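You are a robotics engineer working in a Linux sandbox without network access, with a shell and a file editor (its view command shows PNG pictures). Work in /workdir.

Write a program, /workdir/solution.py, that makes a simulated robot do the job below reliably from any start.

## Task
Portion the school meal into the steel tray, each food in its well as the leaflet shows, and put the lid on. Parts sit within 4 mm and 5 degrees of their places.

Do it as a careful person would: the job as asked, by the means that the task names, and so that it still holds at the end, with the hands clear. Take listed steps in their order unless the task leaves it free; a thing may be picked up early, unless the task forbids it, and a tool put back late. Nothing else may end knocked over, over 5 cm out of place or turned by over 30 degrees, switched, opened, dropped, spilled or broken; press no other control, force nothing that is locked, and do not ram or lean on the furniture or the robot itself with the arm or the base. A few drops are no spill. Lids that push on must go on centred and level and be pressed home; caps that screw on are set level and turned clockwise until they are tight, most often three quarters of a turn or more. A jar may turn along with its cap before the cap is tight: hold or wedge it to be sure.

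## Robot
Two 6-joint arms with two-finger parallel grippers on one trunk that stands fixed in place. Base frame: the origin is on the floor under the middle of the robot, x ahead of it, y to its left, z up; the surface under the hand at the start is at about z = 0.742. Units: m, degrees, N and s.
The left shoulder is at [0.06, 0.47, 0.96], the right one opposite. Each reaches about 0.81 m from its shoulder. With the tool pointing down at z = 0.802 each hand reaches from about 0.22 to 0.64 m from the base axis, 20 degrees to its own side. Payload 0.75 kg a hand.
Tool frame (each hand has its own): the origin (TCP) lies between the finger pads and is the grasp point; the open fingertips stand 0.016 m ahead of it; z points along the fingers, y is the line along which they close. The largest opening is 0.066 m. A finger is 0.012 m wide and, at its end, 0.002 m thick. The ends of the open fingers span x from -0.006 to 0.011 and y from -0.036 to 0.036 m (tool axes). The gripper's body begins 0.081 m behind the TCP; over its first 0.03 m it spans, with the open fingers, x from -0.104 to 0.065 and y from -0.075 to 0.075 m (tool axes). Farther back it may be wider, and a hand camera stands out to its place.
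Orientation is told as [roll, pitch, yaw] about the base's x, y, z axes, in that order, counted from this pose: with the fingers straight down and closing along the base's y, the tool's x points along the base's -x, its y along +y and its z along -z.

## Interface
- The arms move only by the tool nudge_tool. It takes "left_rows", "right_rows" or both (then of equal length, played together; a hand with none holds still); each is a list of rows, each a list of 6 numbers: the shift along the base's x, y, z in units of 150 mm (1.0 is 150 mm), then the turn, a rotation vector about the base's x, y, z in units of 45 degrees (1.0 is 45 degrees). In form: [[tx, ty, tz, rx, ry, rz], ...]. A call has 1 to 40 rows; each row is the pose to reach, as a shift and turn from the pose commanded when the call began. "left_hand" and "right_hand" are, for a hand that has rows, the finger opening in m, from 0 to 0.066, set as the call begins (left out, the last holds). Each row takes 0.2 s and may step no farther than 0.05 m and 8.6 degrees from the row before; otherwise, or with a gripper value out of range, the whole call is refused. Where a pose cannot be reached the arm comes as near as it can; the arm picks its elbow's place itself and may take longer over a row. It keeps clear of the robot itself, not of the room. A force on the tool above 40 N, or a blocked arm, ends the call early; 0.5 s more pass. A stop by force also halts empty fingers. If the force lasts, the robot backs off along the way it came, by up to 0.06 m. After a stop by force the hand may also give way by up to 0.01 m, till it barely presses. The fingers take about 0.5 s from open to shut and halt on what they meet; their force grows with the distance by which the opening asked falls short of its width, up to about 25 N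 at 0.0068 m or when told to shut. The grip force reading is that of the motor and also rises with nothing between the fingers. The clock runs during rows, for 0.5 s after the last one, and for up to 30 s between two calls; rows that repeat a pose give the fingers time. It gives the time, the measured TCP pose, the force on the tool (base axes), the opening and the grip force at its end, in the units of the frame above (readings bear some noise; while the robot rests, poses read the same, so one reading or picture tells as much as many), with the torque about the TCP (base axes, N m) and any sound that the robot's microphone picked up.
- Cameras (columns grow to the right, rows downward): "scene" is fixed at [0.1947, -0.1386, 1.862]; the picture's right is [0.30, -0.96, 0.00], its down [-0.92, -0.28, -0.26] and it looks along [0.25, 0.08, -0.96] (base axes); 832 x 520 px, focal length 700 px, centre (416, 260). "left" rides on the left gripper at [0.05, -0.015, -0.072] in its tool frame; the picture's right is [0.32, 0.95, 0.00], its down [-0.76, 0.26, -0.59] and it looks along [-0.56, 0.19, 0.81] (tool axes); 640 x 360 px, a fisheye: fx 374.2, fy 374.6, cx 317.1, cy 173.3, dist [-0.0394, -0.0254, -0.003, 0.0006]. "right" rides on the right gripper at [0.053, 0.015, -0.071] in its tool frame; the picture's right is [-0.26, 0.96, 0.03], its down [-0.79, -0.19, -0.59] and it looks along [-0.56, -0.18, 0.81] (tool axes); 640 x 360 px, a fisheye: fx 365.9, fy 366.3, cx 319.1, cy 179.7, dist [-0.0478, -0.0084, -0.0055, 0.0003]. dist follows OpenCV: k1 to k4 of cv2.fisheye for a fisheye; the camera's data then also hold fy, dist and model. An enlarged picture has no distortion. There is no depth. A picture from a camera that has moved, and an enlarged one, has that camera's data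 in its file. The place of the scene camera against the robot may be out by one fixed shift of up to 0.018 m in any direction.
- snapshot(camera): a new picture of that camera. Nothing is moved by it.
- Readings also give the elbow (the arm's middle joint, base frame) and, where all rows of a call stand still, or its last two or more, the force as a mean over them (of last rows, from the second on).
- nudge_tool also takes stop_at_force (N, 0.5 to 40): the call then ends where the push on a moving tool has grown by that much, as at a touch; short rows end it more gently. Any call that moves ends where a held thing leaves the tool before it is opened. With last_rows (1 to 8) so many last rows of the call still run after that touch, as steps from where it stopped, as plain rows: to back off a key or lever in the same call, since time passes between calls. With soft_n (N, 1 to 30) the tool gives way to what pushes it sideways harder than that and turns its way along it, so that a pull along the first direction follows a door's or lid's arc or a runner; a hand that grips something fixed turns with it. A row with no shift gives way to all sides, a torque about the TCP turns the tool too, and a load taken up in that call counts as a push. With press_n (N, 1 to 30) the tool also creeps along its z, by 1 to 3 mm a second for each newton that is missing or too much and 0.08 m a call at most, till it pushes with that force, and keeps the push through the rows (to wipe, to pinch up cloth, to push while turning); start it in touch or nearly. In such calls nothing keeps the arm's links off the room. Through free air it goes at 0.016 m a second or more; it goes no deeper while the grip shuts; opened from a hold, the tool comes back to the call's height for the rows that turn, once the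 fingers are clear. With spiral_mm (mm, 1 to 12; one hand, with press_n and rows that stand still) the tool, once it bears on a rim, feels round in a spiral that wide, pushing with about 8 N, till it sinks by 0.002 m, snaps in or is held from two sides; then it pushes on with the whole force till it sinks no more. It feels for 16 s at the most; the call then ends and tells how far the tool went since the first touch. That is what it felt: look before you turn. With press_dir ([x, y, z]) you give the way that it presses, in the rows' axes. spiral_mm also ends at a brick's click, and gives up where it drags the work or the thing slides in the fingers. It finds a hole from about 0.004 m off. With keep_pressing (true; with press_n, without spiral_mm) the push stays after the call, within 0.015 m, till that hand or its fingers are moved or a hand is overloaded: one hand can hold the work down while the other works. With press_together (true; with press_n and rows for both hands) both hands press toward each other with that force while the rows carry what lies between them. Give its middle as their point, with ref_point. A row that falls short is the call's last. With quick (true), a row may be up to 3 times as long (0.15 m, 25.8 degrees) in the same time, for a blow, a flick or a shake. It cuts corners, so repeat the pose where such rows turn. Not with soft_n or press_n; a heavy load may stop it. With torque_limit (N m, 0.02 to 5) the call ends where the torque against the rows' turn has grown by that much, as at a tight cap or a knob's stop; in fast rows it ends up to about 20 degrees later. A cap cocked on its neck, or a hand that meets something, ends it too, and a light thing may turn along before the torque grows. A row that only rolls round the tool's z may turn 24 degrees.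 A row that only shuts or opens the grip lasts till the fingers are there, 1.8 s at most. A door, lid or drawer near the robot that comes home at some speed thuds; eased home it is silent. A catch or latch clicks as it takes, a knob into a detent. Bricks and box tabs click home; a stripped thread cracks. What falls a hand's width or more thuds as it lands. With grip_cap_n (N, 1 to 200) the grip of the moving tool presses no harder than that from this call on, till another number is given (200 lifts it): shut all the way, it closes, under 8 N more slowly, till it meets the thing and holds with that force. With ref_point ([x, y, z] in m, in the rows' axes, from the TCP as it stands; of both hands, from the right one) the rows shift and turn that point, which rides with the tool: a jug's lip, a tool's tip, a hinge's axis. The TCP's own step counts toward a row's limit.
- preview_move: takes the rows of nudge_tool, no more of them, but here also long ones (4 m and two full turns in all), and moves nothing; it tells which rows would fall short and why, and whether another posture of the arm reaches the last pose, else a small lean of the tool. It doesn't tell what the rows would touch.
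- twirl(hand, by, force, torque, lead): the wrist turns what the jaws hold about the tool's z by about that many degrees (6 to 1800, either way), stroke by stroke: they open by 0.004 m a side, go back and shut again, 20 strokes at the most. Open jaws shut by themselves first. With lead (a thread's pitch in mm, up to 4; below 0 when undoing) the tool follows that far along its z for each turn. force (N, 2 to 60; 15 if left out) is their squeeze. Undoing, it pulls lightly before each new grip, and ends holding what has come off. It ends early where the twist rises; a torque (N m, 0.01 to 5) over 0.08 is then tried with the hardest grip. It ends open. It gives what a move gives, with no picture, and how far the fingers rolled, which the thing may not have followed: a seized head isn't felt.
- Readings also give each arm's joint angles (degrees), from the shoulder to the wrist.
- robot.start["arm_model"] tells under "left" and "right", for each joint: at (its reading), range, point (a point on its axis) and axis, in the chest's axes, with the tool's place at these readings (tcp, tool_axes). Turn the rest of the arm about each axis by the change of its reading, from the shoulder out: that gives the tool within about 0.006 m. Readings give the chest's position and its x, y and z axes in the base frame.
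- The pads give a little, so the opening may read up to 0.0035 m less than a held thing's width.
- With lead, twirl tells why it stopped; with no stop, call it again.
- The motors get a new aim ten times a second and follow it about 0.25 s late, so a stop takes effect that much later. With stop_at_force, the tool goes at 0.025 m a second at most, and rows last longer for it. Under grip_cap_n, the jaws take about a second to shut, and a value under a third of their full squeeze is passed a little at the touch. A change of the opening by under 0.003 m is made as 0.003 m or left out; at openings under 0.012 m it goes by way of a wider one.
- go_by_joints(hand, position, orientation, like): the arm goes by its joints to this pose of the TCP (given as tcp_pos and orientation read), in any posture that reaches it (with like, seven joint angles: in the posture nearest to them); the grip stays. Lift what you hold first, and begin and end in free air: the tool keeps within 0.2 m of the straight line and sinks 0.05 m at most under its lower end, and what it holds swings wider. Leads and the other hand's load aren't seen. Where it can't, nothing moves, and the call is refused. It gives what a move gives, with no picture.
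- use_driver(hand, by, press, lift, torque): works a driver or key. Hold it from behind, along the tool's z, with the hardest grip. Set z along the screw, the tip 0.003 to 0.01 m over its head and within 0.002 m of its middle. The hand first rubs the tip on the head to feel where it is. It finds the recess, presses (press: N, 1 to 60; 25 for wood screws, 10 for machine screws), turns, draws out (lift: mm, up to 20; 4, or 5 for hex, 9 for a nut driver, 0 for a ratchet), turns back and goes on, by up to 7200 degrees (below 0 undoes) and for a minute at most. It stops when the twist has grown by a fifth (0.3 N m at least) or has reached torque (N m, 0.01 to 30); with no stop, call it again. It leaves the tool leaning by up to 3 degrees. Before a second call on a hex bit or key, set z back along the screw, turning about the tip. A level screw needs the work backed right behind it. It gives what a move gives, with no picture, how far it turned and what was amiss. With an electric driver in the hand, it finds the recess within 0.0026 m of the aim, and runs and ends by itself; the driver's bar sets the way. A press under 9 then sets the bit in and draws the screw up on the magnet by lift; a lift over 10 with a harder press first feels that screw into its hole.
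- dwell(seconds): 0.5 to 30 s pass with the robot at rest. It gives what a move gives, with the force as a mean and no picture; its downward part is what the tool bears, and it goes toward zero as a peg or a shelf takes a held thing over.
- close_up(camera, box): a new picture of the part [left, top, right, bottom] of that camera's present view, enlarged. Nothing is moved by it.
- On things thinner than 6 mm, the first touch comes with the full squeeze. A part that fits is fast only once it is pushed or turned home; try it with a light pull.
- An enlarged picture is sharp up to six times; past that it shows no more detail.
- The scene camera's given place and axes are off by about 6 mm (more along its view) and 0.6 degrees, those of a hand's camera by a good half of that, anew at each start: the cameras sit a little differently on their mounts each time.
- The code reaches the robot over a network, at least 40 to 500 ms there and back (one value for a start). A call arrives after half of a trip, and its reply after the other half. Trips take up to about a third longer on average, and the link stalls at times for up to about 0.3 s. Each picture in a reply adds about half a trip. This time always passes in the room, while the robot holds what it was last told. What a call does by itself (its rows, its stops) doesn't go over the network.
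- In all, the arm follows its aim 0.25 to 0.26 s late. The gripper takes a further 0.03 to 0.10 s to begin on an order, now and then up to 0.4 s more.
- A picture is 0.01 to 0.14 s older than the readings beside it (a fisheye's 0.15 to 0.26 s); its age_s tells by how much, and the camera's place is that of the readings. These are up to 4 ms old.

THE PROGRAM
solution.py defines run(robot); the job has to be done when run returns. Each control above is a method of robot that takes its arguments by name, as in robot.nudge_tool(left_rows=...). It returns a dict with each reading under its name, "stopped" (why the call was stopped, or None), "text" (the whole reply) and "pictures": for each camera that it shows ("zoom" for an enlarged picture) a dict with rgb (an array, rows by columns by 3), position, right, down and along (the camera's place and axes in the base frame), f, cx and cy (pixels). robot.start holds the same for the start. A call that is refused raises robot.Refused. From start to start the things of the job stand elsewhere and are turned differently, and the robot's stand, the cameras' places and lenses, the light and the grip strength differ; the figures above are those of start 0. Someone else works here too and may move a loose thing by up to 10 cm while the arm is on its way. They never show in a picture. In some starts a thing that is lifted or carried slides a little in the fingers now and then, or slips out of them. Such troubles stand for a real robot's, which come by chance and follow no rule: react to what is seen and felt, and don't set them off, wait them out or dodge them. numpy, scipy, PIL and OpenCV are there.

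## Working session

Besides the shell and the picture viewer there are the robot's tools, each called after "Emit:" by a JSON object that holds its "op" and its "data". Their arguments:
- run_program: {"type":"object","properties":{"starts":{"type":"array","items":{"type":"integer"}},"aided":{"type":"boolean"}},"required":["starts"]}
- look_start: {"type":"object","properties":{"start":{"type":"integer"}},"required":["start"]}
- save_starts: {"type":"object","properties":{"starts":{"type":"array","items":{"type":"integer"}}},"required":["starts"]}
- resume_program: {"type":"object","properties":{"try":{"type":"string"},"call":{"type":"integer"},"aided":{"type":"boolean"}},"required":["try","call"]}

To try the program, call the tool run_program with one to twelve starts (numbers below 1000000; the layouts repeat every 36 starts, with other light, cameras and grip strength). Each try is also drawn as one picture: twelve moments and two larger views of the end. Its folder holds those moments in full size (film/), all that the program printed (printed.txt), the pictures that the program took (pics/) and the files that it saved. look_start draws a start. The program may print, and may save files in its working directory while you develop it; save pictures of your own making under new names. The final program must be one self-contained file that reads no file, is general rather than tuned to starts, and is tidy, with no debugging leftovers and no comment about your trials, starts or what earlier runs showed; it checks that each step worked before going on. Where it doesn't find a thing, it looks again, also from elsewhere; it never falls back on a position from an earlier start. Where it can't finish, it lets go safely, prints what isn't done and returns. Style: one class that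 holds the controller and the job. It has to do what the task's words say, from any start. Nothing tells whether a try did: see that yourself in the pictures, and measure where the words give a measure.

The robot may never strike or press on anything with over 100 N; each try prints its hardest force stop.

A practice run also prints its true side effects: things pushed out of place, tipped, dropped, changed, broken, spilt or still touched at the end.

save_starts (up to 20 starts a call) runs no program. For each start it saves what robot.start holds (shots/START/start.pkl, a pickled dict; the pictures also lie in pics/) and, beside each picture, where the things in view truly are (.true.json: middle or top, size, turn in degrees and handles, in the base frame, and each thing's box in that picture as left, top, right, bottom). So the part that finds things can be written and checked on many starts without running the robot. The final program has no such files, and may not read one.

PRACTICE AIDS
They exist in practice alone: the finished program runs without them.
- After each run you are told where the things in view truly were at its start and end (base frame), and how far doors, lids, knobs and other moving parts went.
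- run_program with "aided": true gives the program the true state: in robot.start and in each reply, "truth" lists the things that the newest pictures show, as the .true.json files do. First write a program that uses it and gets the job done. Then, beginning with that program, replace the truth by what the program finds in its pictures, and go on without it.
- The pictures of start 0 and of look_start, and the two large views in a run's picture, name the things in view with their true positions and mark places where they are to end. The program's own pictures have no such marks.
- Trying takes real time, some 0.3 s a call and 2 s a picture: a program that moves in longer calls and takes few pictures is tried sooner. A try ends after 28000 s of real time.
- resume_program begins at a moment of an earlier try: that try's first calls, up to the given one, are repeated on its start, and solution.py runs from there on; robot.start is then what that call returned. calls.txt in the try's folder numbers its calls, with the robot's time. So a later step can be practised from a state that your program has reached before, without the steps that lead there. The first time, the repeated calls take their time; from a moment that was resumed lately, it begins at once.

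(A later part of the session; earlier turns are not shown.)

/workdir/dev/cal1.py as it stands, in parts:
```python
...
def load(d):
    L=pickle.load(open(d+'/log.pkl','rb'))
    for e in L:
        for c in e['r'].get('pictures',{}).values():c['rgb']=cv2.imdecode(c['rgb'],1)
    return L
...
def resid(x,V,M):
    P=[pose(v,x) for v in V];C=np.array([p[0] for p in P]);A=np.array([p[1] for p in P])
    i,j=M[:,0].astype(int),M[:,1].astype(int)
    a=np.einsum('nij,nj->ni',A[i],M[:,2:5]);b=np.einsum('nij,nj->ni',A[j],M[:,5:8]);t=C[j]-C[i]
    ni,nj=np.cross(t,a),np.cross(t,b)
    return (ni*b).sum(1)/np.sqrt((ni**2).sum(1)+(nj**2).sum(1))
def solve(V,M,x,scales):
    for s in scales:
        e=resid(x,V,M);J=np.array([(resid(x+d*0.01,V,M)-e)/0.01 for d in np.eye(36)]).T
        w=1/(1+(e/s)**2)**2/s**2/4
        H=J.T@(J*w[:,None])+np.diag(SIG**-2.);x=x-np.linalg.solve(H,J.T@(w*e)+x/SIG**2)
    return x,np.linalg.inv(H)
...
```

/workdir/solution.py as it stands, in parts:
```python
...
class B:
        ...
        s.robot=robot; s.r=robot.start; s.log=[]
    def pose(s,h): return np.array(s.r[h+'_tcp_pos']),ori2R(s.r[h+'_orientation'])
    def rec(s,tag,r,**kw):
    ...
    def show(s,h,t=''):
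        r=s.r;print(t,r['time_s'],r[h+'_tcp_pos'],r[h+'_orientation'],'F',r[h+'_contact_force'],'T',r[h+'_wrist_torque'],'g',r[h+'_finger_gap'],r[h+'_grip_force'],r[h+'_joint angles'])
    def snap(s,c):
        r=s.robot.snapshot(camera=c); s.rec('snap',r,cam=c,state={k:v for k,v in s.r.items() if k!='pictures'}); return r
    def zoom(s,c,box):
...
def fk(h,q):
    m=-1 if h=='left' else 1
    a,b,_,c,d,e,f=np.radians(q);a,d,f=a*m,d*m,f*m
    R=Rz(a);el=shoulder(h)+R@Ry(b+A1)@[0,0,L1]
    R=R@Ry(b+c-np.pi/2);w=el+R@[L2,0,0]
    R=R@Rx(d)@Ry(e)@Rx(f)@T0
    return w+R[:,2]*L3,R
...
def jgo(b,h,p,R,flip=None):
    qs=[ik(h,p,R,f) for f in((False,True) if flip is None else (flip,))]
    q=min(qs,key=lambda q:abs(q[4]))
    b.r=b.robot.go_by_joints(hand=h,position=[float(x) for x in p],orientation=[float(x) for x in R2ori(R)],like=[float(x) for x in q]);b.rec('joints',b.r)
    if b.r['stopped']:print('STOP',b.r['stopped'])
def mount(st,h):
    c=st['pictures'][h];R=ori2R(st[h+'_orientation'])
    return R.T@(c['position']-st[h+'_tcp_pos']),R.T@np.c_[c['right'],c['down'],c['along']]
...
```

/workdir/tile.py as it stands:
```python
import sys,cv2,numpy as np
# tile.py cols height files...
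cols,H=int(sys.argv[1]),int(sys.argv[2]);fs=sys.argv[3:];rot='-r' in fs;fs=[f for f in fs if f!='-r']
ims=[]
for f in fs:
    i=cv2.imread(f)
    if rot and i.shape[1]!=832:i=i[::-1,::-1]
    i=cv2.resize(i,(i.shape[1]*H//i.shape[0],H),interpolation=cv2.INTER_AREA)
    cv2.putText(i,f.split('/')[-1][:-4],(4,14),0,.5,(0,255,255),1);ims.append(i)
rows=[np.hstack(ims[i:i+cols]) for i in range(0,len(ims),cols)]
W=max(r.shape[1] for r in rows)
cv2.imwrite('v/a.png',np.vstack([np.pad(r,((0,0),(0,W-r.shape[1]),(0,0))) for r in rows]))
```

```bash
cd /workdir && mkdir -p src && cat > src/a_head.py <<'EOF'
"""Portions the school meal into the steel tray and puts the lid on.

Lengths are in metres and angles in degrees. Poses are 4 x 4 matrices in the base frame; a hand's
pose is that of the point midway between its fingertips.
"""
from itertools import combinations, product
from types import SimpleNamespace

import cv2
import numpy as np
from scipy import ndimage
from scipy.optimize import linear_sum_assignment
from scipy.spatial.transform import Rotation

inv, norm = np.linalg.inv, np.linalg.norm


# ---------------------------------------------------------------------------------- geometry

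def shift(x=0.0, y=0.0, z=0.0):
    """Translation; arrays give a stack of them."""
    step = np.stack(np.broadcast_arrays(x, y, z), -1)
    pose = np.tile(np.eye(4), step.shape[:-1] + (1, 1))
    pose[..., :3, 3] = step
    return pose


def turn(axis, degrees):
    """Rotation about 'x', 'y' or 'z'; an array gives a stack of them."""
    angle = np.radians(degrees)
    i, j = {'x': (1, 2), 'y': (2, 0), 'z': (0, 1)}[axis]
    pose = np.tile(np.eye(4), np.shape(angle) + (1, 1))
    pose[..., i, i] = pose[..., j, j] = np.cos(angle)
    pose[..., j, i], pose[..., i, j] = np.sin(angle), -np.sin(angle)
    return pose


def frame(position, rotation):
    pose = shift(*position)
    pose[:3, :3] = rotation.as_matrix()
    return pose


def level(x, y, z, yaw):
    return shift(x, y, z) @ turn('z', yaw)


def yaw_of(pose):
    return np.degrees(np.arctan2(pose[..., 1, 0], pose[..., 0, 0]))


def wrap(angle, period=360.0):
    return (angle + period / 2) % period - period / 2


def carry(pose, points):
    """Points moved by a pose, or by each of a stack of poses."""
    return points @ np.swapaxes(pose[..., :3, :3], -1, -2) + pose[..., None, :3, 3]


def difference(start, end):
    """Shift and rotation vector, in base axes, that lead from one pose to another."""
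    spin = Rotation.from_matrix(end[:3, :3] @ start[:3, :3].T)
    return np.r_[end[:3, 3] - start[:3, 3], spin.as_rotvec(degrees=True)]


def displaced(pose, change):
    """The inverse of difference."""
    spin = Rotation.from_rotvec(change[3:], degrees=True) * Rotation.from_matrix(pose[:3, :3])
    return frame(pose[:3, 3] + change[:3], spin)


def grid(*axes):
    """All combinations of the values given, as one flat array for each axis."""
    return [a.ravel() for a in np.meshgrid(*axes, indexing='ij')]


# ------------------------------------------------------------------------------------- robot

HANDS = ('left', 'right')
SHOULDER = {'left': np.array([0.06, 0.47, 0.96]), 'right': np.array([0.06, -0.47, 0.96])}
SENSE = {'left': np.array([-1, 1, 1, -1, 1, -1]), 'right': np.ones(6)}
UPPER_ARM, ELBOW_BEND = np.hypot(0.3, 0.06), np.degrees(np.arctan2(0.06, 0.3))
FOREARM, WRIST = 0.3, 0.1997
JOINT_RANGE = np.array([[-165, -95, 24, -165, -100, -166], [165, 66, 170, 165, 120, 166]])
TIP = shift(0.0035, 0, 0.016)
TOOL_DOWN = turn('y', 180)
WIDE = 0.066
PARKED = np.array([-50, -8, 93, 0, 90, -50])
CALIBRATION_POSTURES = np.array([
    [41, -1, 86, 0, 83, -4], [52, 20, 70, -30, 80, -20], [23, 17, 53, 37, 94, 46],
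    [49, 32, 46, 12, 94, 12], [40, -39, 111, -42, 59, -102], [-24, -8, 93, 31, 64, -154],
    [-13, 19, 101, 61, 81, -59], [8, 14, 145, 129, 77, -65], [5, -5, 90, 0, 80, 20],
    [25, -10, 88, 25, 70, 125]])
# Expected size of the errors that calibration finds. For each arm: six joint offsets, the shift of
# its base, and the shift and turn of its camera; last, the shift and turn of the scene camera.
ARM_ERRORS = [1.2] * 3 + [3.0] * 3 + [0.005] * 3 + [0.003] * 3 + [0.25] * 3
ERROR_SIZE = np.array(ARM_ERRORS * 2 + [0.012] * 3 + [0.5] * 3)


def forward(hand, joints):
    """TCP pose for the six joint angles."""
    a, b, c, d, e, f = np.moveaxis(joints * SENSE[hand], -1, 0)
    return (shift(*SHOULDER[hand]) @ turn('z', a) @ turn('y', b + ELBOW_BEND) @ shift(z=UPPER_ARM)
            @ turn('y', c - ELBOW_BEND) @ shift(z=FOREARM)
            @ turn('z', d) @ turn('y', e) @ turn('z', f) @ shift(z=WRIST))


def inverse(hand, tcp, flipped=False):
    """Joint angles for a TCP pose; a pose out of reach gives a stretched arm."""
    x, y, z = np.moveaxis(tcp[..., :3, 3] - WRIST * tcp[..., :3, 2] - SHOULDER[hand], -1, 0)
    span = np.clip(np.sqrt(x * x + y * y + z * z), 0.02, UPPER_ARM + FOREARM - 1e-6)
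    a = np.degrees(np.arctan2(y, x))
    rise = np.arccos((UPPER_ARM ** 2 + span ** 2 - FOREARM ** 2) / (2 * UPPER_ARM * span))
    b = np.degrees(np.arctan2(np.hypot(x, y), z) - rise)
    c = np.degrees(np.arccos((span ** 2 - UPPER_ARM ** 2 - FOREARM ** 2)
                             / (2 * UPPER_ARM * FOREARM)))
    m = turn('y', -b - c) @ turn('z', -a) @ tcp
    s = -1 if flipped else 1
    d, e, f = np.degrees([np.arctan2(s * m[..., 1, 2], s * m[..., 0, 2]),
                          s * np.arccos(np.clip(m[..., 2, 2], -1, 1)),
                          np.arctan2(s * m[..., 2, 1], -s * m[..., 2, 0])])
    return np.stack([a, b - ELBOW_BEND, c + ELBOW_BEND, d, e, f], -1) * SENSE[hand]


def in_range(joints, spare=0.0):
    return np.all((joints > JOINT_RANGE[0] + spare) & (joints < JOINT_RANGE[1] - spare), -1)


def joint_lag(joints):
    """How far each joint's command must lead it against weight, and against friction."""
    forearm = FOREARM * np.sin(np.radians(joints[1] + joints[2]))
    reach = forearm + UPPER_ARM * np.sin(np.radians(joints[1] + ELBOW_BEND))
    return (np.array([0, -2.42 * reach, -2.0 * forearm, 0, 0.05, 0]),
            np.array([0.25, 0.05 + 1.5 * abs(reach), 0.5, 0.15, 0.16, 0.24]))


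def finger_points(opening, side, depths):
    """Corners of one finger's cross sections at these distances from its tip."""
    depth, edge, outer = grid(depths, (-1, 1), (0, 1))
    return np.c_[edge * (0.0055 + 0.325 * np.minimum(depth, 0.07)),
                 side * (opening / 2 + outer * (0.002 + 0.33 * depth)), -depth]


def project(view, points):
    local = carry(inv(view.pose), points)
    return view.centre + view.focal * local[..., :2] / np.maximum(local[..., 2:], 1e-3)


def rays(view, pixels):
    """Unit rays through pixels, in the camera's axes."""
    ray = np.c_[(pixels - view.centre) / view.focal, np.ones(len(pixels))]
    return ray / norm(ray, axis=1, keepdims=True)


def sample(image, pixels):
    return cv2.remap(image, np.clip(pixels, -9, 9999).astype(np.float32), None, cv2.INTER_LINEAR)


def blank_out(view, mask, points):
    """Clears the part of a mask that the convex body with these points covers."""
    pixels = np.clip(project(view, points), -9999, 9999).round().astype(np.int32)
    cv2.fillConvexPoly(mask, cv2.convexHull(pixels), 0)

EOF
cat > src/d_class.py <<'EOF'

class MealPacker:
    """Controller and job. A step that can't be done raises RuntimeError."""

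    def __init__(self, robot):
        self.robot = robot
        self.reading = robot.start
        self.errors = np.zeros(len(ERROR_SIZE))
        self.aim = {hand: self.read_tcp(hand) for hand in HANDS}
        self.bias = {hand: np.zeros(6) for hand in HANDS}
        self.mount = {hand: inv(self.aim[hand]) @ self.stated_pose(robot.start['pictures'][hand])
                      for hand in HANDS}
        self.gain = {camera: np.ones(3) for camera in HANDS + ('scene',)}
        #INIT

    # -------------------------------------------------------------------------------- moving

    def read_tcp(self, hand):
        spin = Rotation.from_euler('xyz', self.reading[hand + '_orientation'], degrees=True)
        return frame(self.reading[hand + '_tcp_pos'], spin) @ TOOL_DOWN

    def flipped(self, hand):
        return self.reading[hand + '_joint angles'][5] < 0

    def joints(self, hand):
        return inverse(hand, self.read_tcp(hand), self.flipped(hand))

    def gap(self, hand):
        return self.reading[hand + '_finger_gap']

    def arm_errors(self, hand):
        """Joint offsets, base shift and camera displacement of an arm."""
        first = HANDS.index(hand) * len(ARM_ERRORS)
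        return np.split(self.errors[first:first + len(ARM_ERRORS)], [6, 9])

    def pose(self, hand, joints=None):
        """Where the hand truly is, now or at these joint readings."""
        offsets, base, _ = self.arm_errors(hand)
        joints = self.joints(hand) if joints is None else joints
        return shift(*base) @ forward(hand, joints + offsets) @ TIP

    def joints_for(self, hand, pose, flipped=False):
        offsets, base, _ = self.arm_errors(hand)
        return inverse(hand, shift(*-base) @ pose @ inv(TIP), flipped) - offsets

    def send(self, hand, aims, opening=None, hold=0, pace=1.0, **options):
        """Commands these TCP poses in turn; tells whether the arm went through them all."""
        path, last = [], self.aim[hand]
        for aim in aims:
            step = difference(last, aim)
            count = int(max(norm(step[:3]) / 0.048, norm(step[3:]) / 8.2) / pace) + 1
            path += [displaced(last, step * (i + 1) / count) for i in range(count)]
            last = aim
        path += [last] * hold
        if opening is not None:
            options[hand + '_hand'] = float(np.clip(opening, 0, WIDE))
        for first in range(0, len(path), 40):
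            part = path[first:first + 40]
            rows = [difference(self.aim[hand], p) / np.repeat([0.15, 45], 3) for p in part]
            options[hand + '_rows'] = np.array(rows).tolist()
            self.reading = self.robot.nudge_tool(**options)
            self.aim[hand] = part[-1]
            if self.reading['stopped']:
                self.aim[hand] = self.read_tcp(hand)
                return False
        return True

    def swing(self, hand, joints, pace=1.0, **options):
        """Moves through free air, all joints turning evenly."""
        start = inverse(hand, self.aim[hand], self.flipped(hand))
        end = joints + joint_lag(joints)[0] + self.bias[hand]
        poses = forward(hand, np.linspace(start, end, 21))
        steps = np.array([difference(a, b) for a, b in zip(poses, poses[1:])])
        longest = max(norm(steps[:, :3], axis=1).max() / 0.046, norm(steps[:, 3:], axis=1).max() / 8)
        path = np.linspace(start, end, int(20 * longest / pace) + 2)[1:]
        return self.send(hand, forward(hand, path), **options)

    def glide(self, hand, *goals, step=0.012, hold=1, **options):
        """Moves in straight lines through the goals, leading each joint by its lag."""
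        poses = [self.pose(hand)]
        for goal in goals:
            start, change = poses[-1], difference(poses[-1], goal)
            count = int(max(norm(change[:3]), norm(change[3:]) / 300) / step) + 1
            poses += [displaced(start, change * (i + 1) / count) for i in range(count)]
        path = self.joints_for(hand, np.array(poses), self.flipped(hand))
        sag, friction = joint_lag(path[0])
        lead = inverse(hand, self.aim[hand], self.flipped(hand)) - path[0] - sag - self.bias[hand]
        side, aims = np.clip(lead / friction, -1, 1), []
        for before, joints in zip(path, path[1:]):
            side = np.clip(side + (joints - before) / 0.06, -1, 1)
            sag, friction = joint_lag(joints)
            aims.append(joints + sag + self.bias[hand] + side * friction)
        return self.send(hand, forward(hand, np.array(aims)), hold=hold, **options)

    def settle(self, hand, goal, within=0.001, tries=5, **options):
        """Glides to a pose in free air and corrects till the readings agree with it."""
        for _ in range(tries):
            if not self.glide(hand, goal, hold=2, **options):
                return False
            miss = self.joints_for(hand, goal, self.flipped(hand)) - self.joints(hand)
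            self.bias[hand] = np.clip(self.bias[hand] + 0.35 * np.clip(miss, -1, 1), -2, 2)
            error = difference(self.pose(hand), goal)
            if norm(error[:3]) < within and norm(error[3:]) < 600 * within:
                break
        return True

    def set_fingers(self, hand, opening, hold=3, **options):
        return self.send(hand, [], opening, hold, **options)

    def park(self, hand):
        self.swing(hand, PARKED)

    # ------------------------------------------------------------------------------- cameras

    @staticmethod
    def stated_pose(picture):
        axes = np.c_[picture['right'], picture['down'], picture['along']]
        return frame(picture['position'], Rotation.from_matrix(axes))

    def camera_on_hand(self, hand):
        return inv(TIP) @ displaced(self.mount[hand], self.arm_errors(hand)[2])

    def camera_pose(self, view):
        if view.camera == 'scene':
            return displaced(view.stated, self.errors[-6:])
        return self.pose(view.camera, view.joints) @ self.camera_on_hand(view.camera) @ view.aimed

    def picture(self, camera, box):
        """An enlarged picture with its calibrated pose, and a mask that leaves the fingers out."""
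        shot = self.robot.close_up(camera=camera, box=[int(b) for b in box])['pictures']['zoom']
        view = SimpleNamespace(camera=camera, raw=np.asarray(shot['rgb'], np.uint8),
                               stated=self.stated_pose(shot), focal=shot['f'],
                               centre=np.array([shot['cx'], shot['cy']]) - 0.5)
        if camera != 'scene':
            view.joints, view.opening = self.joints(camera), self.gap(camera)
            view.aimed = inv(self.read_tcp(camera) @ self.mount[camera]) @ view.stated
        return self.develop(view)

    def develop(self, view):
        view.pose = self.camera_pose(view)
        view.rgb = (view.raw * self.gain[view.camera]).astype(np.float32)
        view.mask = np.ones(view.raw.shape[:2], np.uint8)
        if view.camera != 'scene':
            view.hand_pose = self.pose(view.camera, view.joints)
            for side in (-1, 1):
                finger = finger_points(view.opening, side, (0, 0.07, 0.085))
                blank_out(view, view.mask, carry(view.hand_pose, finger))
            view.mask = cv2.erode(view.mask, np.ones((3, 3)), iterations=int(view.focal / 70))
        return view

    def look(self, camera, target, radius):
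        """A picture centred on a point, showing about that radius round it."""
        lens = self.robot.start['pictures'][camera]
        size = np.array(np.shape(lens['rgb'])[1::-1])
        if camera == 'scene':
            eye = displaced(self.stated_pose(lens), self.errors[-6:])
        else:
            eye = self.pose(camera) @ self.camera_on_hand(camera)
        local = carry(inv(eye), np.array([target]))[0]
        if camera == 'scene':
            offset = local[:2] / local[2]
            half = np.minimum(lens['f'] * radius / local[2] * size / size[1], size / 2)
        else:
            offset = local[:2] / norm(local[:2]) * np.arccos(local[2] / norm(local))
            half = np.array([min(lens['f'] * np.arctan(radius / norm(local)), 280), 12])
        centre = np.clip([lens['cx'], lens['cy']] + lens['f'] * offset, half, size - half)
        return self.picture(camera, np.r_[centre - half, centre + half])

    def viewpoint(self, hand, target, distance, unlike=None):
        """Joint angles that show a point to the hand's camera, beside the fingers and from above."""
        bearing = np.degrees(np.arctan2(*(target - SHOULDER[hand])[1::-1]))
        slant, yaw = grid((0, 12, 24, 36, 48), np.arange(-180, 180, 15))
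        poses = (level(*target, bearing) @ turn('y', -slant) @ level(0, 0, distance, yaw)
                 @ TOOL_DOWN @ turn('y', 52) @ shift(*-self.camera_on_hand(hand)[:3, 3]))
        joints = self.joints_for(hand, poses)
        cost = slant + 0.1 * np.abs(joints[:, 3]) + 0.03 * np.abs(joints[:, 5])
        cost += 0.05 * np.abs(joints - self.joints(hand)).max(1)
        if unlike is not None:
            cost += 40 * (np.abs(joints[:, 5] - unlike[5]) < 70)
        usable = in_range(joints, 3) & (joints[:, 4] > 15) & (np.abs(joints[:, 3]) < 100)
        if not usable.any():
            raise RuntimeError(f'the {hand} hand finds no place to look from')
        return joints[np.argmin(np.where(usable, cost, np.inf))]

    def overlook(self, hand, target, radius, distance=0.36, unlike=None):
        self.swing(hand, self.viewpoint(hand, target, distance, unlike), hold=3)
        return self.look(hand, target, radius)

    # --------------------------------------------------------------------------- calibration

    def calibrate(self):
        """Finds the errors of arms and cameras from features that many pictures have in common."""
        for hand in HANDS:
            self.reading = self.robot.go_by_joints(
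                hand=hand, position=list(self.reading[hand + '_tcp_pos']),
                orientation=list(self.reading[hand + '_orientation']),
                like=list(self.reading[hand + '_joint angles']))
            self.park(hand)
        height, width = np.shape(self.robot.start['pictures']['scene']['rgb'])[:2]
        views = [self.picture('scene', np.array([x, y, x + 0.55, y + 0.55]) * ([width, height] * 2))
                 for x, y in product((0, 0.45), repeat=2)]
        for hand in HANDS:
            for joints in CALIBRATION_POSTURES:
                self.swing(hand, joints, hold=3, opening=WIDE)
                views.append(self.picture(hand, (60, 0, 580, 300)))
            self.park(hand)
        matches = self.match_features(views)
        for scale in (0.1, 0.05, 0.03, 0.02, 0.01, 0.006, 0.004, 0.003, 0.002, 0.002, 0.002):
            now, miss, slopes = self.errors, self.ray_misses(views, matches), []
            for nudge in np.diag(ERROR_SIZE):
                self.errors = now + 0.01 * nudge
                slopes.append((self.ray_misses(views, matches) - miss) / 0.01)
            weighted = np.array(slopes) / (2 * scale * (1 + (miss / scale) ** 2)) ** 2
            step = np.linalg.solve(weighted @ np.transpose(slopes) + np.eye(len(now)),
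                                   weighted @ miss + now / ERROR_SIZE)
            self.errors = now - step * ERROR_SIZE
        if np.sum(np.abs(self.ray_misses(views, matches)) < 0.002) < 300:
            raise RuntimeError('the cameras could not be calibrated')
        return [self.develop(view) for view in views]

    @staticmethod
    def match_features(views):
        """Rows of two view numbers and the two rays under which they show the same feature."""
        sift = cv2.SIFT_create(1800, contrastThreshold=0.02, enable_precise_upscale=True)
        found, matches = {}, []
        for i, view in enumerate(views):
            spots, codes = sift.detectAndCompute(cv2.cvtColor(view.raw, cv2.COLOR_RGB2GRAY),
                                                 view.mask)
            if len(spots) > 10:
                found[i] = (rays(view, np.array([spot.pt for spot in spots])),
                            np.sqrt(codes / codes.sum(1, keepdims=True)))
        for i, j in combinations(found, 2):
            if norm(views[i].pose[:3, 3] - views[j].pose[:3, 3]) < 0.03:
                continue
            distance = 1 - found[i][1] @ found[j][1].T
            nearest = distance.argmin(1)
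            best, second = np.partition(distance, 1, axis=1)[:, :2].T
            good = (distance.argmin(0)[nearest] == np.arange(len(best))) & (best < 0.64 * second)
            matches.append(np.c_[np.tile([i, j], (good.sum(), 1)), found[i][0][good],
                                 found[j][0][nearest[good]]])
        return np.vstack(matches)

    def ray_misses(self, views, matches):
        """The angle, in radians, by which each pair of matched rays fails to meet."""
        poses = np.array([self.camera_pose(view) for view in views])
        first, second = poses[matches[:, :2].T.astype(int)]
        a = np.einsum('nij,nj->ni', first[:, :3, :3], matches[:, 2:5])
        b = np.einsum('nij,nj->ni', second[:, :3, :3], matches[:, 5:8])
        baseline = second[:, :3, 3] - first[:, :3, 3]
        across_a, across_b = np.cross(baseline, a), np.cross(baseline, b)
        return np.sum(across_a * b, 1) / np.sqrt(np.sum(across_a ** 2 + across_b ** 2, 1))
EOF
cat > dev/rec.py <<'EOF'

import pickle as _pk, traceback as _tb
class Rec:
    def __init__(s,robot):
        s._r=robot;s.start=robot.start;s.Refused=robot.Refused;s.log=[('start',{},s._pack(robot.start))];s.last=robot.start;s.truth=robot.start.get('truth',[])
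    def _pack(s,r):
        r=dict(r);r['pictures']={k:dict(c,rgb=cv2.imencode('.png',np.asarray(c['rgb']))[1]) for k,c in r.get('pictures',{}).items()};return r
    def __getattr__(s,n):
        def f(**kw):
            try:r=getattr(s._r,n)(**kw)
            except s.Refused as e:
                s.log.append((n,kw,str(e)));print('REFUSED',len(s.log)-1,n,e);raise
            s.log.append((n,kw,s._pack(r)));s.last=r
            if r.get('stopped'):print('STOP',len(s.log)-1,r['stopped'])
            return r
        return f
def run(robot):
    rec=Rec(robot);m=Dev(rec)
    try:m.run()
    except Exception:print(_tb.format_exc())
    finally:_pk.dump(dict(log=rec.log,errors=m.errors,extra=getattr(m,'extra',None)),open('log.pkl','wb'))
def thing(r,name,k=0):
    t=[x for x in r['truth'] if x['name']==name]
    return t[k] if len(t)>k else None
EOF
cat > dev/x1.py <<'EOF'
class Dev(MealPacker):
    def run(s):
        s.calibrate();print(np.round(s.errors/ERROR_SIZE,1).tolist())
        s.picture('scene',(0,0,832,520));st=s.robot.last
        pan,tray,lid=[np.array(thing(st,n)['centre']) for n in('serving pan','school meal tray','school meal tray lid')]
        for t in(pan,tray,lid):s.look('scene',t,0.2)
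        s.overlook('left',pan,0.24);s.overlook('left',pan,0.24,unlike=s.joints('left'));s.park('left')
        for t in(tray,lid):
            s.overlook('right',t,0.22);s.overlook('right',t,0.22,unlike=s.joints('right'))
        s.park('right')
EOF
cat src/a_head.py src/d_class.py dev/x1.py dev/rec.py > solution.py; python - <<'EOF'
import sys;sys.path.insert(0,'/workdir');sys.path.insert(0,'/workdir/dev')
import solution as S,lib,numpy as np
for h in S.HANDS:
  for q in S.CALIBRATION_POSTURES:
    T=S.forward(h,q);p,R=lib.fk(h,np.insert(q,2,0))
    assert np.allclose(T[:3,3],p) and np.allclose(T[:3,:3],R) and np.allclose(S.inverse(h,T),q) and np.allclose(S.forward(h,S.inverse(h,T,True)),T)
    if h=='right':print(p.round(2),(R@[-.56,-.18,.81]).round(2))
EOF
```

```text
[ 0.36 -0.21  1.09] [ 0.64  0.37 -0.67]
[ 0.44 -0.14  1.05] [ 0.7   0.36 -0.61]
[ 0.44 -0.18  1.18] [ 0.45  0.27 -0.85]
[ 0.38 -0.04  1.05] [ 0.49  0.4  -0.77]
[ 0.35 -0.38  1.23] [ 0.56  0.46 -0.7 ]
[ 0.48 -0.56  1.15] [ 0.36  0.74 -0.57]
[ 0.48 -0.39  0.98] [ 0.65  0.7  -0.3 ]
[ 0.4  -0.27  0.96] [ 0.88  0.4  -0.26]
[ 0.44 -0.44  1.1 ] [ 0.69 -0.3  -0.66]
[ 0.39 -0.23  1.18] [ 0.01  0.08 -1.  ]
```

Emit:
{"op": "run_program", "data": {"starts": [36,38,50], "aided": true}}

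```text
start 36: the program ran to its end; ended at 105 s after 51 calls; force stops 0; side effects: none; picture: runs/014_start36/film.png
truly, at the start (base frame, m): school meal tray middle [0.436, -0.109, 0.765], turned -79.0 degrees; rice round middle [0.406, 0.309, 0.765], turned -38.0 degrees; rice round middle [0.41, 0.203, 0.765], turned 122.0 degrees; rice round middle [0.399, 0.138, 0.765], turned -16.0 degrees; tempeh block middle [0.484, 0.287, 0.755], turned 138.0 degrees; tempeh block middle [0.478, 0.216, 0.755], turned -167.0 degrees; fried drumstick middle [0.582, 0.239, 0.762], turned -34.0 degrees; corn cob piece middle [0.483, 0.148, 0.764], turned 17.0 degrees; watermelon piece middle [0.571, 0.16, 0.758], turned -85.0 degrees; school meal tray lid middle [0.431, -0.378, 0.797], turned 15.0 degrees; serving pan middle [0.49, 0.214, 0.754], turned -95.0 degrees
truly, at the end (base frame, m): school meal tray middle [0.436, -0.109, 0.765], turned -79.0 degrees; rice round middle [0.406, 0.309, 0.765], turned -38.0 degrees; rice round middle [0.41, 0.203, 0.765], turned 122.0 degrees; rice round middle [0.399, 0.138, 0.765], turned -16.0 degrees; tempeh block middle [0.484, 0.287, 0.755], turned 138.0 degrees; tempeh block middle [0.478, 0.216, 0.755], turned -167.0 degrees; fried drumstick middle [0.582, 0.239, 0.762], turned -34.0 degrees; corn cob piece middle [0.483, 0.148, 0.764], turned 17.0 degrees; watermelon piece middle [0.571, 0.16, 0.758], turned -85.0 degrees; school meal tray lid middle [0.431, -0.378, 0.797], turned 15.0 degrees
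[-0.1, 0.1, -0.0, 0.2, 0.1, -2.4, 0.3, 0.3, 0.4, 1.6, -1.0, -0.9, 0.7, 1.5, 0.2, -1.1, 0.1, -0.5, 1.4, 0.2, -0.4, -0.2, -0.4, -0.2, 0.9, -0.1, 0.2, -0.9, 0.5, -0.0, -0.2, 0.1, -0.3, -0.7, 0.6, 0.8]
Traceback (most recent call last):
  File "solution.py", line 444, in run
    try:m.run()
        ~~~~~^^
  File "solution.py", line 420, in run
    pan,tray,lid=[np.array(thing(st,n)['centre']) for n in('serving pan','school meal tray','school meal tray lid')]
                           ~~~~~~~~~~~^^^^^^^^^^
TypeError: 'NoneType' object is not subscriptable

start 38: the program ran to its end; ended at 106 s after 51 calls; force stops 0; side effects: none; picture: runs/014_start38/film.png
truly, at the start (base frame, m): school meal tray middle [0.593, -0.12, 0.768], turned -64.0 degrees; rice round middle [0.362, 0.231, 0.769], turned -65.0 degrees; rice round middle [0.351, 0.123, 0.769], turned -179.0 degrees; rice round middle [0.377, 0.051, 0.769], turned -37.0 degrees; tempeh block middle [0.437, 0.239, 0.759], turned -47.0 degrees; tempeh block middle [0.449, 0.168, 0.759], turned 152.0 degrees; fried drumstick middle [0.589, 0.154, 0.765], turned 119.0 degrees; corn cob piece middle [0.492, 0.113, 0.768], turned 27.0 degrees; watermelon piece middle [0.527, 0.262, 0.762], turned 177.0 degrees; school meal tray lid middle [0.741, -0.439, 0.799], turned -24.0 degrees; serving pan middle [0.468, 0.173, 0.758], turned -73.0 degrees; serving glove box middle [0.68, 0.43, 0.776], turned -78.0 degrees
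truly, at the end (base frame, m): school meal tray middle [0.593, -0.12, 0.768], turned -64.0 degrees; rice round middle [0.362, 0.231, 0.769], turned -65.0 degrees; rice round middle [0.351, 0.123, 0.769], turned -179.0 degrees; rice round middle [0.377, 0.051, 0.769], turned -37.0 degrees; tempeh block middle [0.437, 0.239, 0.759], turned -47.0 degrees; tempeh block middle [0.449, 0.168, 0.759], turned 152.0 degrees; fried drumstick middle [0.589, 0.154, 0.765], turned 119.0 degrees; corn cob piece middle [0.492, 0.113, 0.768], turned 27.0 degrees; watermelon piece middle [0.527, 0.262, 0.762], turned 177.0 degrees; school meal tray lid middle [0.741, -0.439, 0.799], turned -24.0 degrees
[-0.1, 0.1, -0.1, 0.0, 0.2, -0.3, 0.8, 0.3, 0.4, -0.5, 0.8, 1.3, 0.1, 0.1, -0.0, 0.6, 0.4, -0.6, -0.5, -0.6, -0.1, -0.8, -0.1, -0.1, 0.2, -0.8, 0.5, -0.6, -1.2, 0.1, 0.1, -0.5, -0.8, -0.1, 1.7, 1.1]
Traceback (most recent call last):
  File "solution.py", line 444, in run
    try:m.run()
        ~~~~~^^
  File "solution.py", line 420, in run
    pan,tray,lid=[np.array(thing(st,n)['centre']) for n in('serving pan','school meal tray','school meal tray lid')]
                           ~~~~~~~~~~~^^^^^^^^^^
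TypeError: 'NoneType' object is not subscriptable

start 50: the program ran to its end; ended at 108 s after 51 calls; force stops 0; side effects: none; picture: runs/014_start50/film.png
truly, at the start (base frame, m): school meal tray middle [0.675, -0.159, 0.761], turned -113.0 degrees; rice round middle [0.3, 0.173, 0.761], turned -146.0 degrees; rice round middle [0.367, 0.084, 0.761], turned -120.0 degrees; rice round middle [0.401, 0.007, 0.761], turned -169.0 degrees; tempeh block middle [0.386, 0.229, 0.751], turned 66.0 degrees; tempeh block middle [0.448, 0.139, 0.751], turned -36.0 degrees; fried drumstick middle [0.494, 0.261, 0.758], turned 161.0 degrees; corn cob piece middle [0.467, 0.068, 0.76], turned 175.0 degrees; watermelon piece middle [0.56, 0.138, 0.755], turned 32.0 degrees; school meal tray lid middle [0.753, -0.369, 0.794], turned -38.0 degrees; serving pan middle [0.428, 0.145, 0.75], turned -56.0 degrees
truly, at the end (base frame, m): school meal tray middle [0.675, -0.159, 0.761], turned -113.0 degrees; rice round middle [0.3, 0.173, 0.761], turned -146.0 degrees; rice round middle [0.367, 0.084, 0.761], turned -120.0 degrees; rice round middle [0.401, 0.007, 0.761], turned -169.0 degrees; tempeh block middle [0.386, 0.229, 0.751], turned 66.0 degrees; tempeh block middle [0.448, 0.139, 0.751], turned -36.0 degrees; fried drumstick middle [0.494, 0.261, 0.758], turned 161.0 degrees; corn cob piece middle [0.467, 0.068, 0.76], turned 175.0 degrees; watermelon piece middle [0.56, 0.138, 0.755], turned 32.0 degrees; school meal tray lid middle [0.753, -0.369, 0.794], turned -38.0 degrees
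[0.0, 0.3, -0.4, 0.0, 0.2, 1.5, 0.2, 0.2, -0.6, -0.0, 1.1, 0.6, -0.8, -0.2, -0.2, -1.1, 0.3, 0.3, 1.2, -0.3, 1.7, -0.2, 0.1, 1.1, -0.1, 0.5, -0.4, 0.6, -0.1, 0.1, -0.0, -0.5, -1.2, -1.1, 0.2, 1.0]
Traceback (most recent call last):
  File "solution.py", line 444, in run
    try:m.run()
        ~~~~~^^
  File "solution.py", line 420, in run
    pan,tray,lid=[np.array(thing(st,n)['centre']) for n in('serving pan','school meal tray','school meal tray lid')]
                           ~~~~~~~~~~~^^^^^^^^^^
TypeError: 'NoneType' object is not subscriptable
```

```bash
cd /workdir; rm v/a.png; python tile.py 6 300 $(for s in 36 38 50; do ls runs/014_start$s/pics/*zoom.png | tail -6; done)
```

```text
(no output)
```

View /workdir/v/a.png

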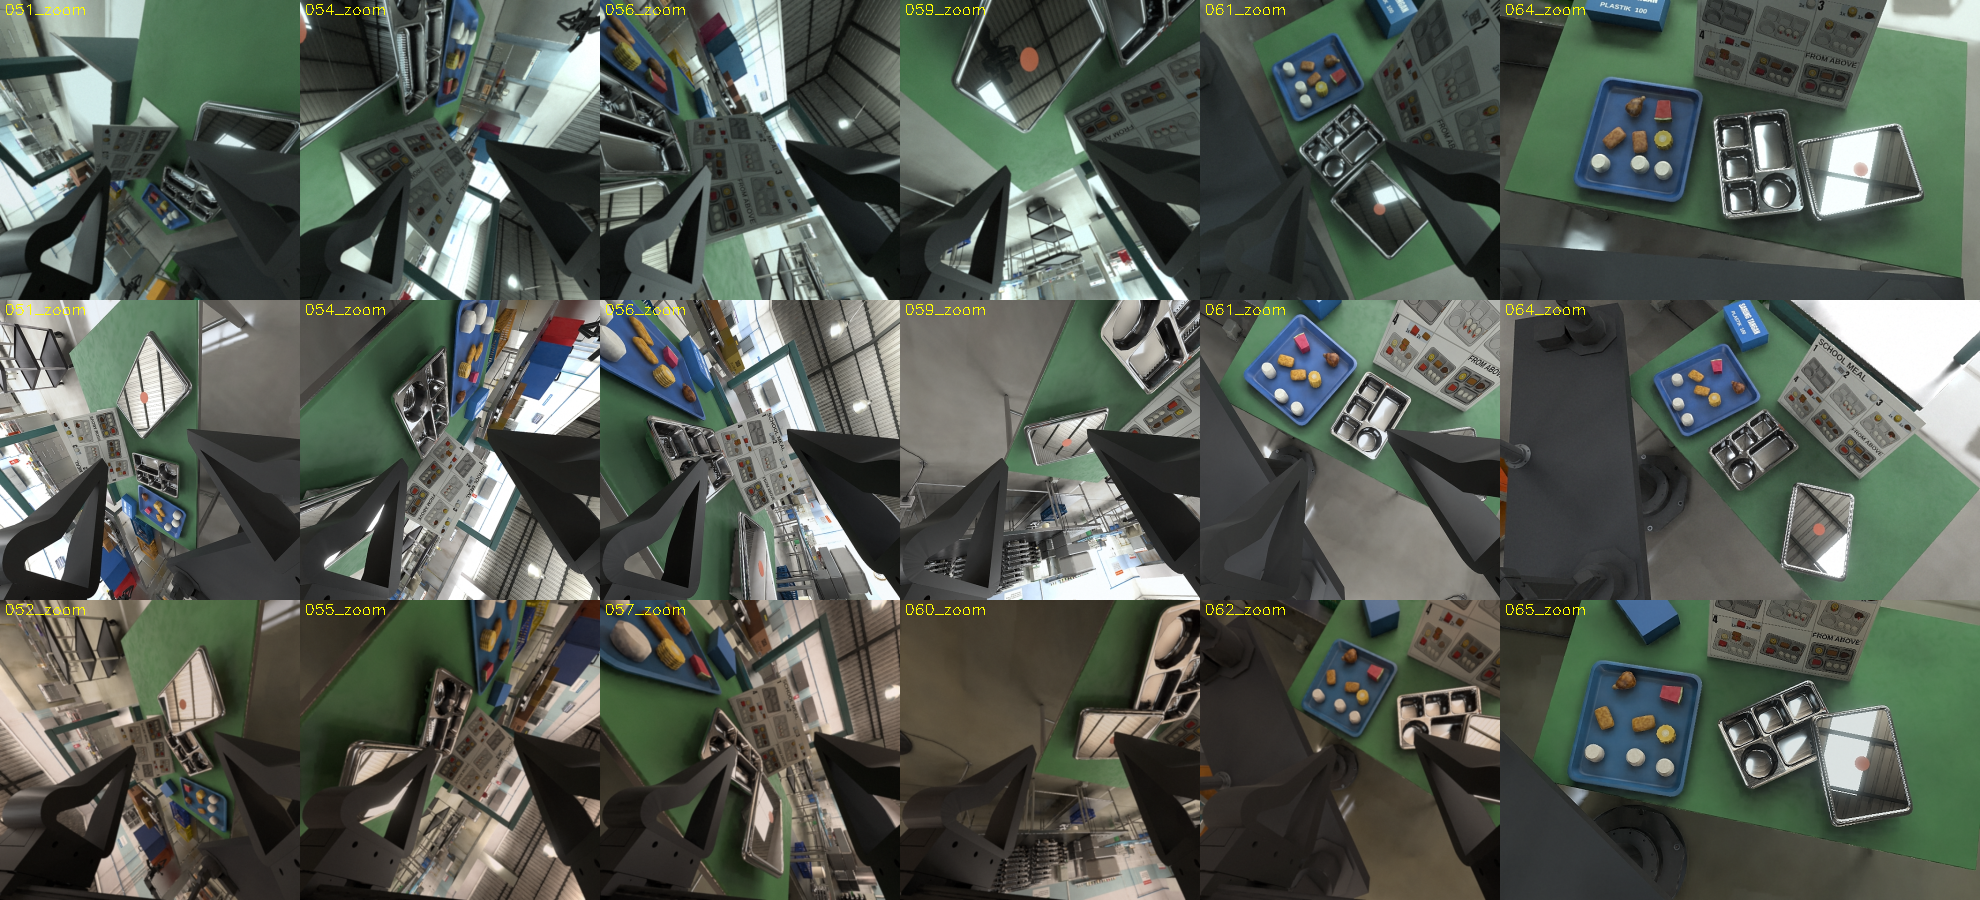

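```bash
cd /workdir && python - <<'EOF'
import pickle,numpy as np
D=pickle.load(open('runs/014_start36/log.pkl','rb'))['log']
st=D[0][2]['pictures']
print({k:v for k,v in st['right'].items() if k in('f','cx','cy')},{k:v for k,v in st['scene'].items() if k!='rgb'})
for n,kw,r in D[5:6]+D[-3:]:
    if n=='close_up':print(kw,r['text'][:500],{k:v for k,v in r['pictures']['zoom'].items() if k!='rgb'},[t['name'] for t in r['truth']])
L=pickle.load(open('runs/011_start28/log.pkl','rb'))+pickle.load(open('runs/013_start2/log.pkl','rb'))[10:13]
for e in L:
    if e['tag']=='zoom' and e['cam']!='scene':c=e['r']['pictures']['zoom'];print(e['box'],c['f'],c['cx'],c['cy'],c['along'],c['rgb'].shape)
EOF
```

```text
{'f': 338.3, 'cx': 307.0, 'cy': 176.7} {'position': array([ 0.1413, -0.08  ,  1.8403]), 'right': array([ 0.0667, -0.9978,  0.    ]), 'down': array([-0.9508, -0.0636, -0.3033]), 'along': array([ 0.3026,  0.0202, -0.9529]), 'f': 714.3, 'cx': 416.0, 'cy': 260.0, 'age_s': 0.082}
{'camera': 'scene', 'box': [0, 0, 457, 286]} 1.82 times; it has an f, cx and cy of its own {'position': array([ 0.1413, -0.08  ,  1.8403]), 'right': array([ 0.0667, -0.9978,  0.    ]), 'down': array([-0.9508, -0.0636, -0.3033]), 'along': array([ 0.3026,  0.0202, -0.9529]), 'f': 1298.8, 'cx': 756.4, 'cy': 472.7, 'age_s': 0.094} ['school meal tray', 'rice round', 'rice round', 'rice round', 'tempeh block', 'tempeh block', 'fried drumstick', 'corn cob piece', 'watermelon piece', 'school meal tray lid']
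{'camera': 'right', 'box': [60, 0, 580, 300]} 0.81 times; it has an f, cx and cy of its own {'position': array([ 0.3911, -0.2317,  1.2616]), 'right': array([ 0.8596, -0.5083, -0.0522]), 'down': array([-0.5101, -0.8595, -0.0315]), 'along': array([-0.0289,  0.0538, -0.9982]), 'f': 273.3, 'cx': 291.0, 'cy': 361.0, 'age_s': 0.239} ['school meal tray', 'rice round', 'rice round', 'rice round', 'tempeh block', 'tempeh block', 'fried drumstick', 'corn cob piece', 'watermelon piece', 'school meal tray lid']
{'camera': 'scene', 'box': [0, 0, 832, 520]} 1.00 times; it has an f, cx and cy of its own {'position': array([ 0.1413, -0.08  ,  1.8403]), 'right': array([ 0.0667, -0.9978,  0.    ]), 'down': array([-0.9508, -0.0636, -0.3033]), 'along': array([ 0.3026,  0.0202, -0.9529]), 'f': 714.3, 'cx': 416.0, 'cy': 260.0, 'age_s': 0.078} ['school meal tray', 'rice round', 'rice round', 'rice round', 'tempeh block', 'tempeh block', 'fried drumstick', 'corn cob piece', 'watermelon piece', 'school meal tray lid']
[0, 0, 640, 360] 203.6 303.0 320.2 [0.9751 0.132  0.1781] (640, 640, 3)
[100, 0, 540, 360] 401.1 306.0 320.2 [0.9751 0.132  0.1781] (640, 640, 3)
[140, 0, 500, 360] 519.0 305.0 320.3 [0.9751 0.1321 0.1781] (640, 640, 3)
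[220, 80, 420, 280] 1091.0 297.2 320.6 [ 0.3416 -0.2723 -0.8996] (640, 640, 3)
[220, 80, 420, 280] 1091.0 297.2 320.6 [ 0.8366 -0.3585 -0.4142] (640, 640, 3)
[220, 80, 420, 280] 1091.0 297.2 320.6 [ 0.5057 -0.2985 -0.8094] (640, 640, 3)
[220, 80, 420, 280] 1091.0 297.2 320.6 [ 0.7377 -0.379  -0.5588] (640, 640, 3)
[60, 0, 580, 360] 254.5 298.1 312.7 [ 0.6191 -0.3855 -0.6842] (651172,)
```

```bash
cd /workdir && python - <<'EOF'
s=open('src/d_class.py').read()
s=s.replace(" @ self.camera_on_hand(view.camera) @ view.aimed"," @ self.camera_on_hand(view.camera)")
a=s.index("    def picture(self, camera, box):");b=s.index("    def develop(")
s=s[:a]+'''    def picture(self, camera, middle, half):
        """An enlarged picture of a window that is given in tangents from the camera's axis."""
        lens = self.robot.start['pictures'][camera]
        size = np.array(np.shape(lens['rgb'])[1::-1])
        aspect = size[1] / size[0] if camera == 'scene' else 0.15
        corners = np.array(middle) + np.outer([-half, half], [1, aspect])
        if camera != 'scene':
            tangent = norm(corners, axis=1, keepdims=True)
            corners *= np.arctan(tangent) / tangent
        box = np.sort([lens['cx'], lens['cy']] + lens['f'] * corners, 0)
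        extent = np.clip(box[1] - box[0], 24, size)
        first = np.clip(box.mean(0) - extent / 2, 0, size - extent)
        reply = self.robot.close_up(camera=camera, box=[int(b) for b in (*first, *first + extent)])
        shot = reply['pictures']['zoom']
        view = SimpleNamespace(camera=camera, raw=np.asarray(shot['rgb'], np.uint8),
                               stated=self.stated_pose(shot), focal=shot['f'],
                               centre=np.array([shot['cx'], shot['cy']]) - 0.5)
        if camera != 'scene':
            view.opening = self.gap(camera)
            view.joints = inverse(camera, view.stated @ inv(self.mount[camera]),
                                  self.flipped(camera))
        return self.develop(view)

'''+s[b:]
s=s.replace('''    def develop(self, view):
''','''    def develop(self, view):
        """Gives a picture its true pose and colours, and a mask that leaves the fingers out."""
''')
a=s.index("        lens = self.robot.start['pictures'][camera]\n        size = np.array(np.shape(lens['rgb'])[1::-1])\n        if camera == 'scene':");b=s.index("    def viewpoint(")
s=s[:a]+'''        if camera == 'scene':
            eye = displaced(self.stated_pose(self.robot.start['pictures'][camera]), self.errors[-6:])
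        else:
            eye = self.pose(camera) @ self.camera_on_hand(camera)
        local = carry(inv(eye), np.array([target]))[0]
        return self.picture(camera, local[:2] / local[2],
                            min(radius / local[2] * (1.6 if camera == 'scene' else 1.1), 1.2))

'''+s[b:]
s=s.replace('''        height, width = np.shape(self.robot.start['pictures']['scene']['rgb'])[:2]
        views = [self.picture('scene', np.array([x, y, x + 0.55, y + 0.55]) * ([width, height] * 2))
                 for x, y in product((0, 0.45), repeat=2)]
''','''        lens = self.robot.start['pictures']['scene']
        field = np.array([lens['cx'], lens['cy']]) / lens['f']
        views = [self.picture('scene', field * quarter, 0.55 * field[0])
                 for quarter in product((-0.45, 0.45), repeat=2)]
''').replace("self.picture(hand, (60, 0, 580, 300))","self.picture(hand, (0, -0.3), 1.1)")
open('src/d_class.py','w').write(s)
s=open('dev/x1.py').read()
s=s.replace("s.picture('scene',(0,0,832,520));st=s.robot.last","s.picture('scene',(0,0),1);st=dict(truth=s.robot.snapshot(camera='scene')['truth']+[t for e in s.robot.log for t in e[2]['truth']])").replace(";print(np.round(s.errors/ERROR_SIZE,1).tolist())","")
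open('dev/x1.py','w').write(s)
EOF
cat src/a_head.py src/d_class.py dev/x1.py dev/rec.py > solution.py
```

```text
(no output)
```

Emit:
{"op": "run_program", "data": {"starts": [37,41], "aided": true}}

```text
start 37: the program ran to its end; ended at 157 s after 69 calls; force stops 0; side effects: none; picture: runs/015_start37/film.png
truly, at the start (base frame, m): school meal tray middle [0.461, -0.2, 0.758], turned -74.0 degrees; rice round middle [0.333, 0.206, 0.758], turned 37.0 degrees; rice round middle [0.337, 0.151, 0.758], turned 144.0 degrees; rice round middle [0.339, 0.068, 0.758], turned -163.0 degrees; tempeh block middle [0.433, 0.223, 0.749], turned -17.0 degrees; tempeh block middle [0.438, 0.142, 0.749], turned 66.0 degrees; fried drumstick middle [0.515, 0.162, 0.755], turned 34.0 degrees; corn cob piece middle [0.413, 0.034, 0.758], turned 170.0 degrees; watermelon piece middle [0.511, 0.074, 0.752], turned -78.0 degrees; school meal tray lid middle [0.539, -0.507, 0.79], turned 156.0 degrees; serving pan middle [0.429, 0.133, 0.748], turned -88.0 degrees
truly, at the end (base frame, m): school meal tray middle [0.461, -0.2, 0.758], turned -74.0 degrees; rice round middle [0.333, 0.206, 0.758], turned 37.0 degrees; rice round middle [0.337, 0.151, 0.758], turned 144.0 degrees; rice round middle [0.339, 0.068, 0.758], turned -163.0 degrees; tempeh block middle [0.433, 0.223, 0.749], turned -17.0 degrees; tempeh block middle [0.438, 0.142, 0.749], turned 66.0 degrees; fried drumstick middle [0.515, 0.162, 0.755], turned 34.0 degrees; corn cob piece middle [0.413, 0.034, 0.758], turned 170.0 degrees; watermelon piece middle [0.511, 0.074, 0.752], turned -78.0 degrees; school meal tray lid middle [0.539, -0.507, 0.79], turned 156.0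 degrees

start 41: the program ran to its end; ended at 155 s after 70 calls; force stops 0; side effects: none; picture: runs/015_start41/film.png
truly, at the start (base frame, m): school meal tray middle [0.375, -0.369, 0.771], turned -145.0 degrees; rice round middle [0.406, 0.072, 0.771], turned -120.0 degrees; rice round middle [0.369, 0.021, 0.771], turned 148.0 degrees; rice round middle [0.333, -0.069, 0.771], turned 22.0 degrees; tempeh block middle [0.489, 0.043, 0.761], turned -53.0 degrees; tempeh block middle [0.463, -0.037, 0.761], turned -170.0 degrees; fried drumstick middle [0.604, -0.023, 0.767], turned 74.0 degrees; corn cob piece middle [0.427, -0.112, 0.77], turned 130.0 degrees; watermelon piece middle [0.545, -0.095, 0.764], turned 78.0 degrees; school meal tray lid middle [0.318, -0.631, 0.805], turned -2.0 degrees; serving pan middle [0.476, -0.028, 0.759], turned -107.0 degrees; leaflet middle [0.733, -0.394, 0.886], turned -94.0 degrees
truly, at the end (base frame, m): school meal tray middle [0.375, -0.369, 0.771], turned -145.0 degrees; rice round middle [0.406, 0.072, 0.771], turned -120.0 degrees; rice round middle [0.369, 0.021, 0.771], turned 148.0 degrees; rice round middle [0.333, -0.069, 0.771], turned 22.0 degrees; tempeh block middle [0.489, 0.043, 0.761], turned -53.0 degrees; tempeh block middle [0.463, -0.037, 0.761], turned -170.0 degrees; fried drumstick middle [0.604, -0.023, 0.767], turned 74.0 degrees; corn cob piece middle [0.427, -0.112, 0.77], turned 130.0 degrees; watermelon piece middle [0.545, -0.095, 0.764], turned 78.0 degrees; school meal tray lid middle [0.318, -0.631, 0.805], turned -2.0 degrees
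```

```bash
cd /workdir; cat > dev/off.py <<'EOF'
"""offline helpers: load(run dir) -> (packer with calibration, views, log)"""
import sys,glob,pickle,time,os
os.chdir('/workdir')
exec(compile(''.join(open(f).read() for f in sorted(glob.glob('src/*.py'))),'/workdir/v/all.py','exec'))
open('v/all.py','w').write(''.join(open(f).read() for f in sorted(glob.glob('src/*.py'))))
np.set_printoptions(precision=2,suppress=True,linewidth=170)
def unpack(r):return dict(r,pictures={k:dict(c,rgb=cv2.imdecode(c['rgb'],1)) for k,c in r['pictures'].items()})
class Fake:
    Refused=KeyError
    def close_up(s,**kw):return s.next
def load(d,pick=None):
    D=pickle.load(open(d+'/log.pkl','rb'));L=D['log'];f=Fake();f.start=unpack(L[0][2]);m=MealPacker(f);m.errors=D['errors'];V=[];m.extra=D.get('extra')
    for i,(n,kw,r) in enumerate(L):
        if isinstance(r,str):continue
        if 'left_tcp_pos' in r:m.reading=r
        if n=='close_up' and (pick is None or pick(i,len(V))):
            f.next=unpack(r);v=m.picture(kw['camera'],(0,0.1),1);v.call=i;v.truth=r.get('truth');V.append(v)
    return m,V,L
def truths(L,name):
    for n,kw,r in L:
        t=[x for x in (r.get('truth',[]) if not isinstance(r,str) else []) if x['name']==name]
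        if t:return t
def show(ims,cols,H=None,f='v/a.png'):
    out=[]
    for i in ims:
        i=np.clip(i,0,255).astype(np.uint8);i=cv2.cvtColor(i,cv2.COLOR_GRAY2BGR if i.ndim==2 else cv2.COLOR_RGB2BGR)
        out.append(cv2.resize(i,(i.shape[1]*H//i.shape[0],H),interpolation=cv2.INTER_AREA) if H else i)
    rows=[np.hstack(out[i:i+cols]) for i in range(0,len(out),cols)];W=max(r.shape[1] for r in rows)
    cv2.imwrite(f,np.vstack([np.pad(r,((0,0),(0,W-r.shape[1]),(0,0))) for r in rows]))
def dots(im,uv,col=(255,0,255),r=1):
    for p in np.clip(np.reshape(uv,(-1,2)),-99,9999):cv2.circle(im,(int(round(p[0]*8)),int(round(p[1]*8))),int(r*8),col,-1,cv2.LINE_AA,3)
    return im
if os.path.exists('v/a.png'):os.remove('v/a.png')
EOF
cat > dev/t1.py <<'EOF'
from off import *
T=[]
for d in sys.argv[1:]:
    m,V,L=load(d);print([round(v.focal) for v in V])
    for v in [V[4],V[14]]+V[-6:]:
        im=v.rgb.copy();cv2.drawContours(im,cv2.findContours(v.mask,1,1)[0],-1,(255,0,0));T.append(im)
show(T,4,400)
EOF
python dev/t1.py runs/015*
```

```text
[1299, 1299, 1298, 1298, 257, 257, 257, 257, 257, 257, 257, 257, 257, 257, 257, 257, 257, 257, 257, 257, 257, 257, 257, 257, 714, 1508, 1486, 1457, 390, 377, 441, 427, 430, 438]
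[1219, 1219, 1218, 1218, 263, 263, 263, 263, 263, 263, 263, 263, 263, 263, 259, 259, 259, 259, 259, 259, 259, 259, 259, 259, 670, 1440, 1411, 1362, 397, 398, 418, 416, 417, 419]
```

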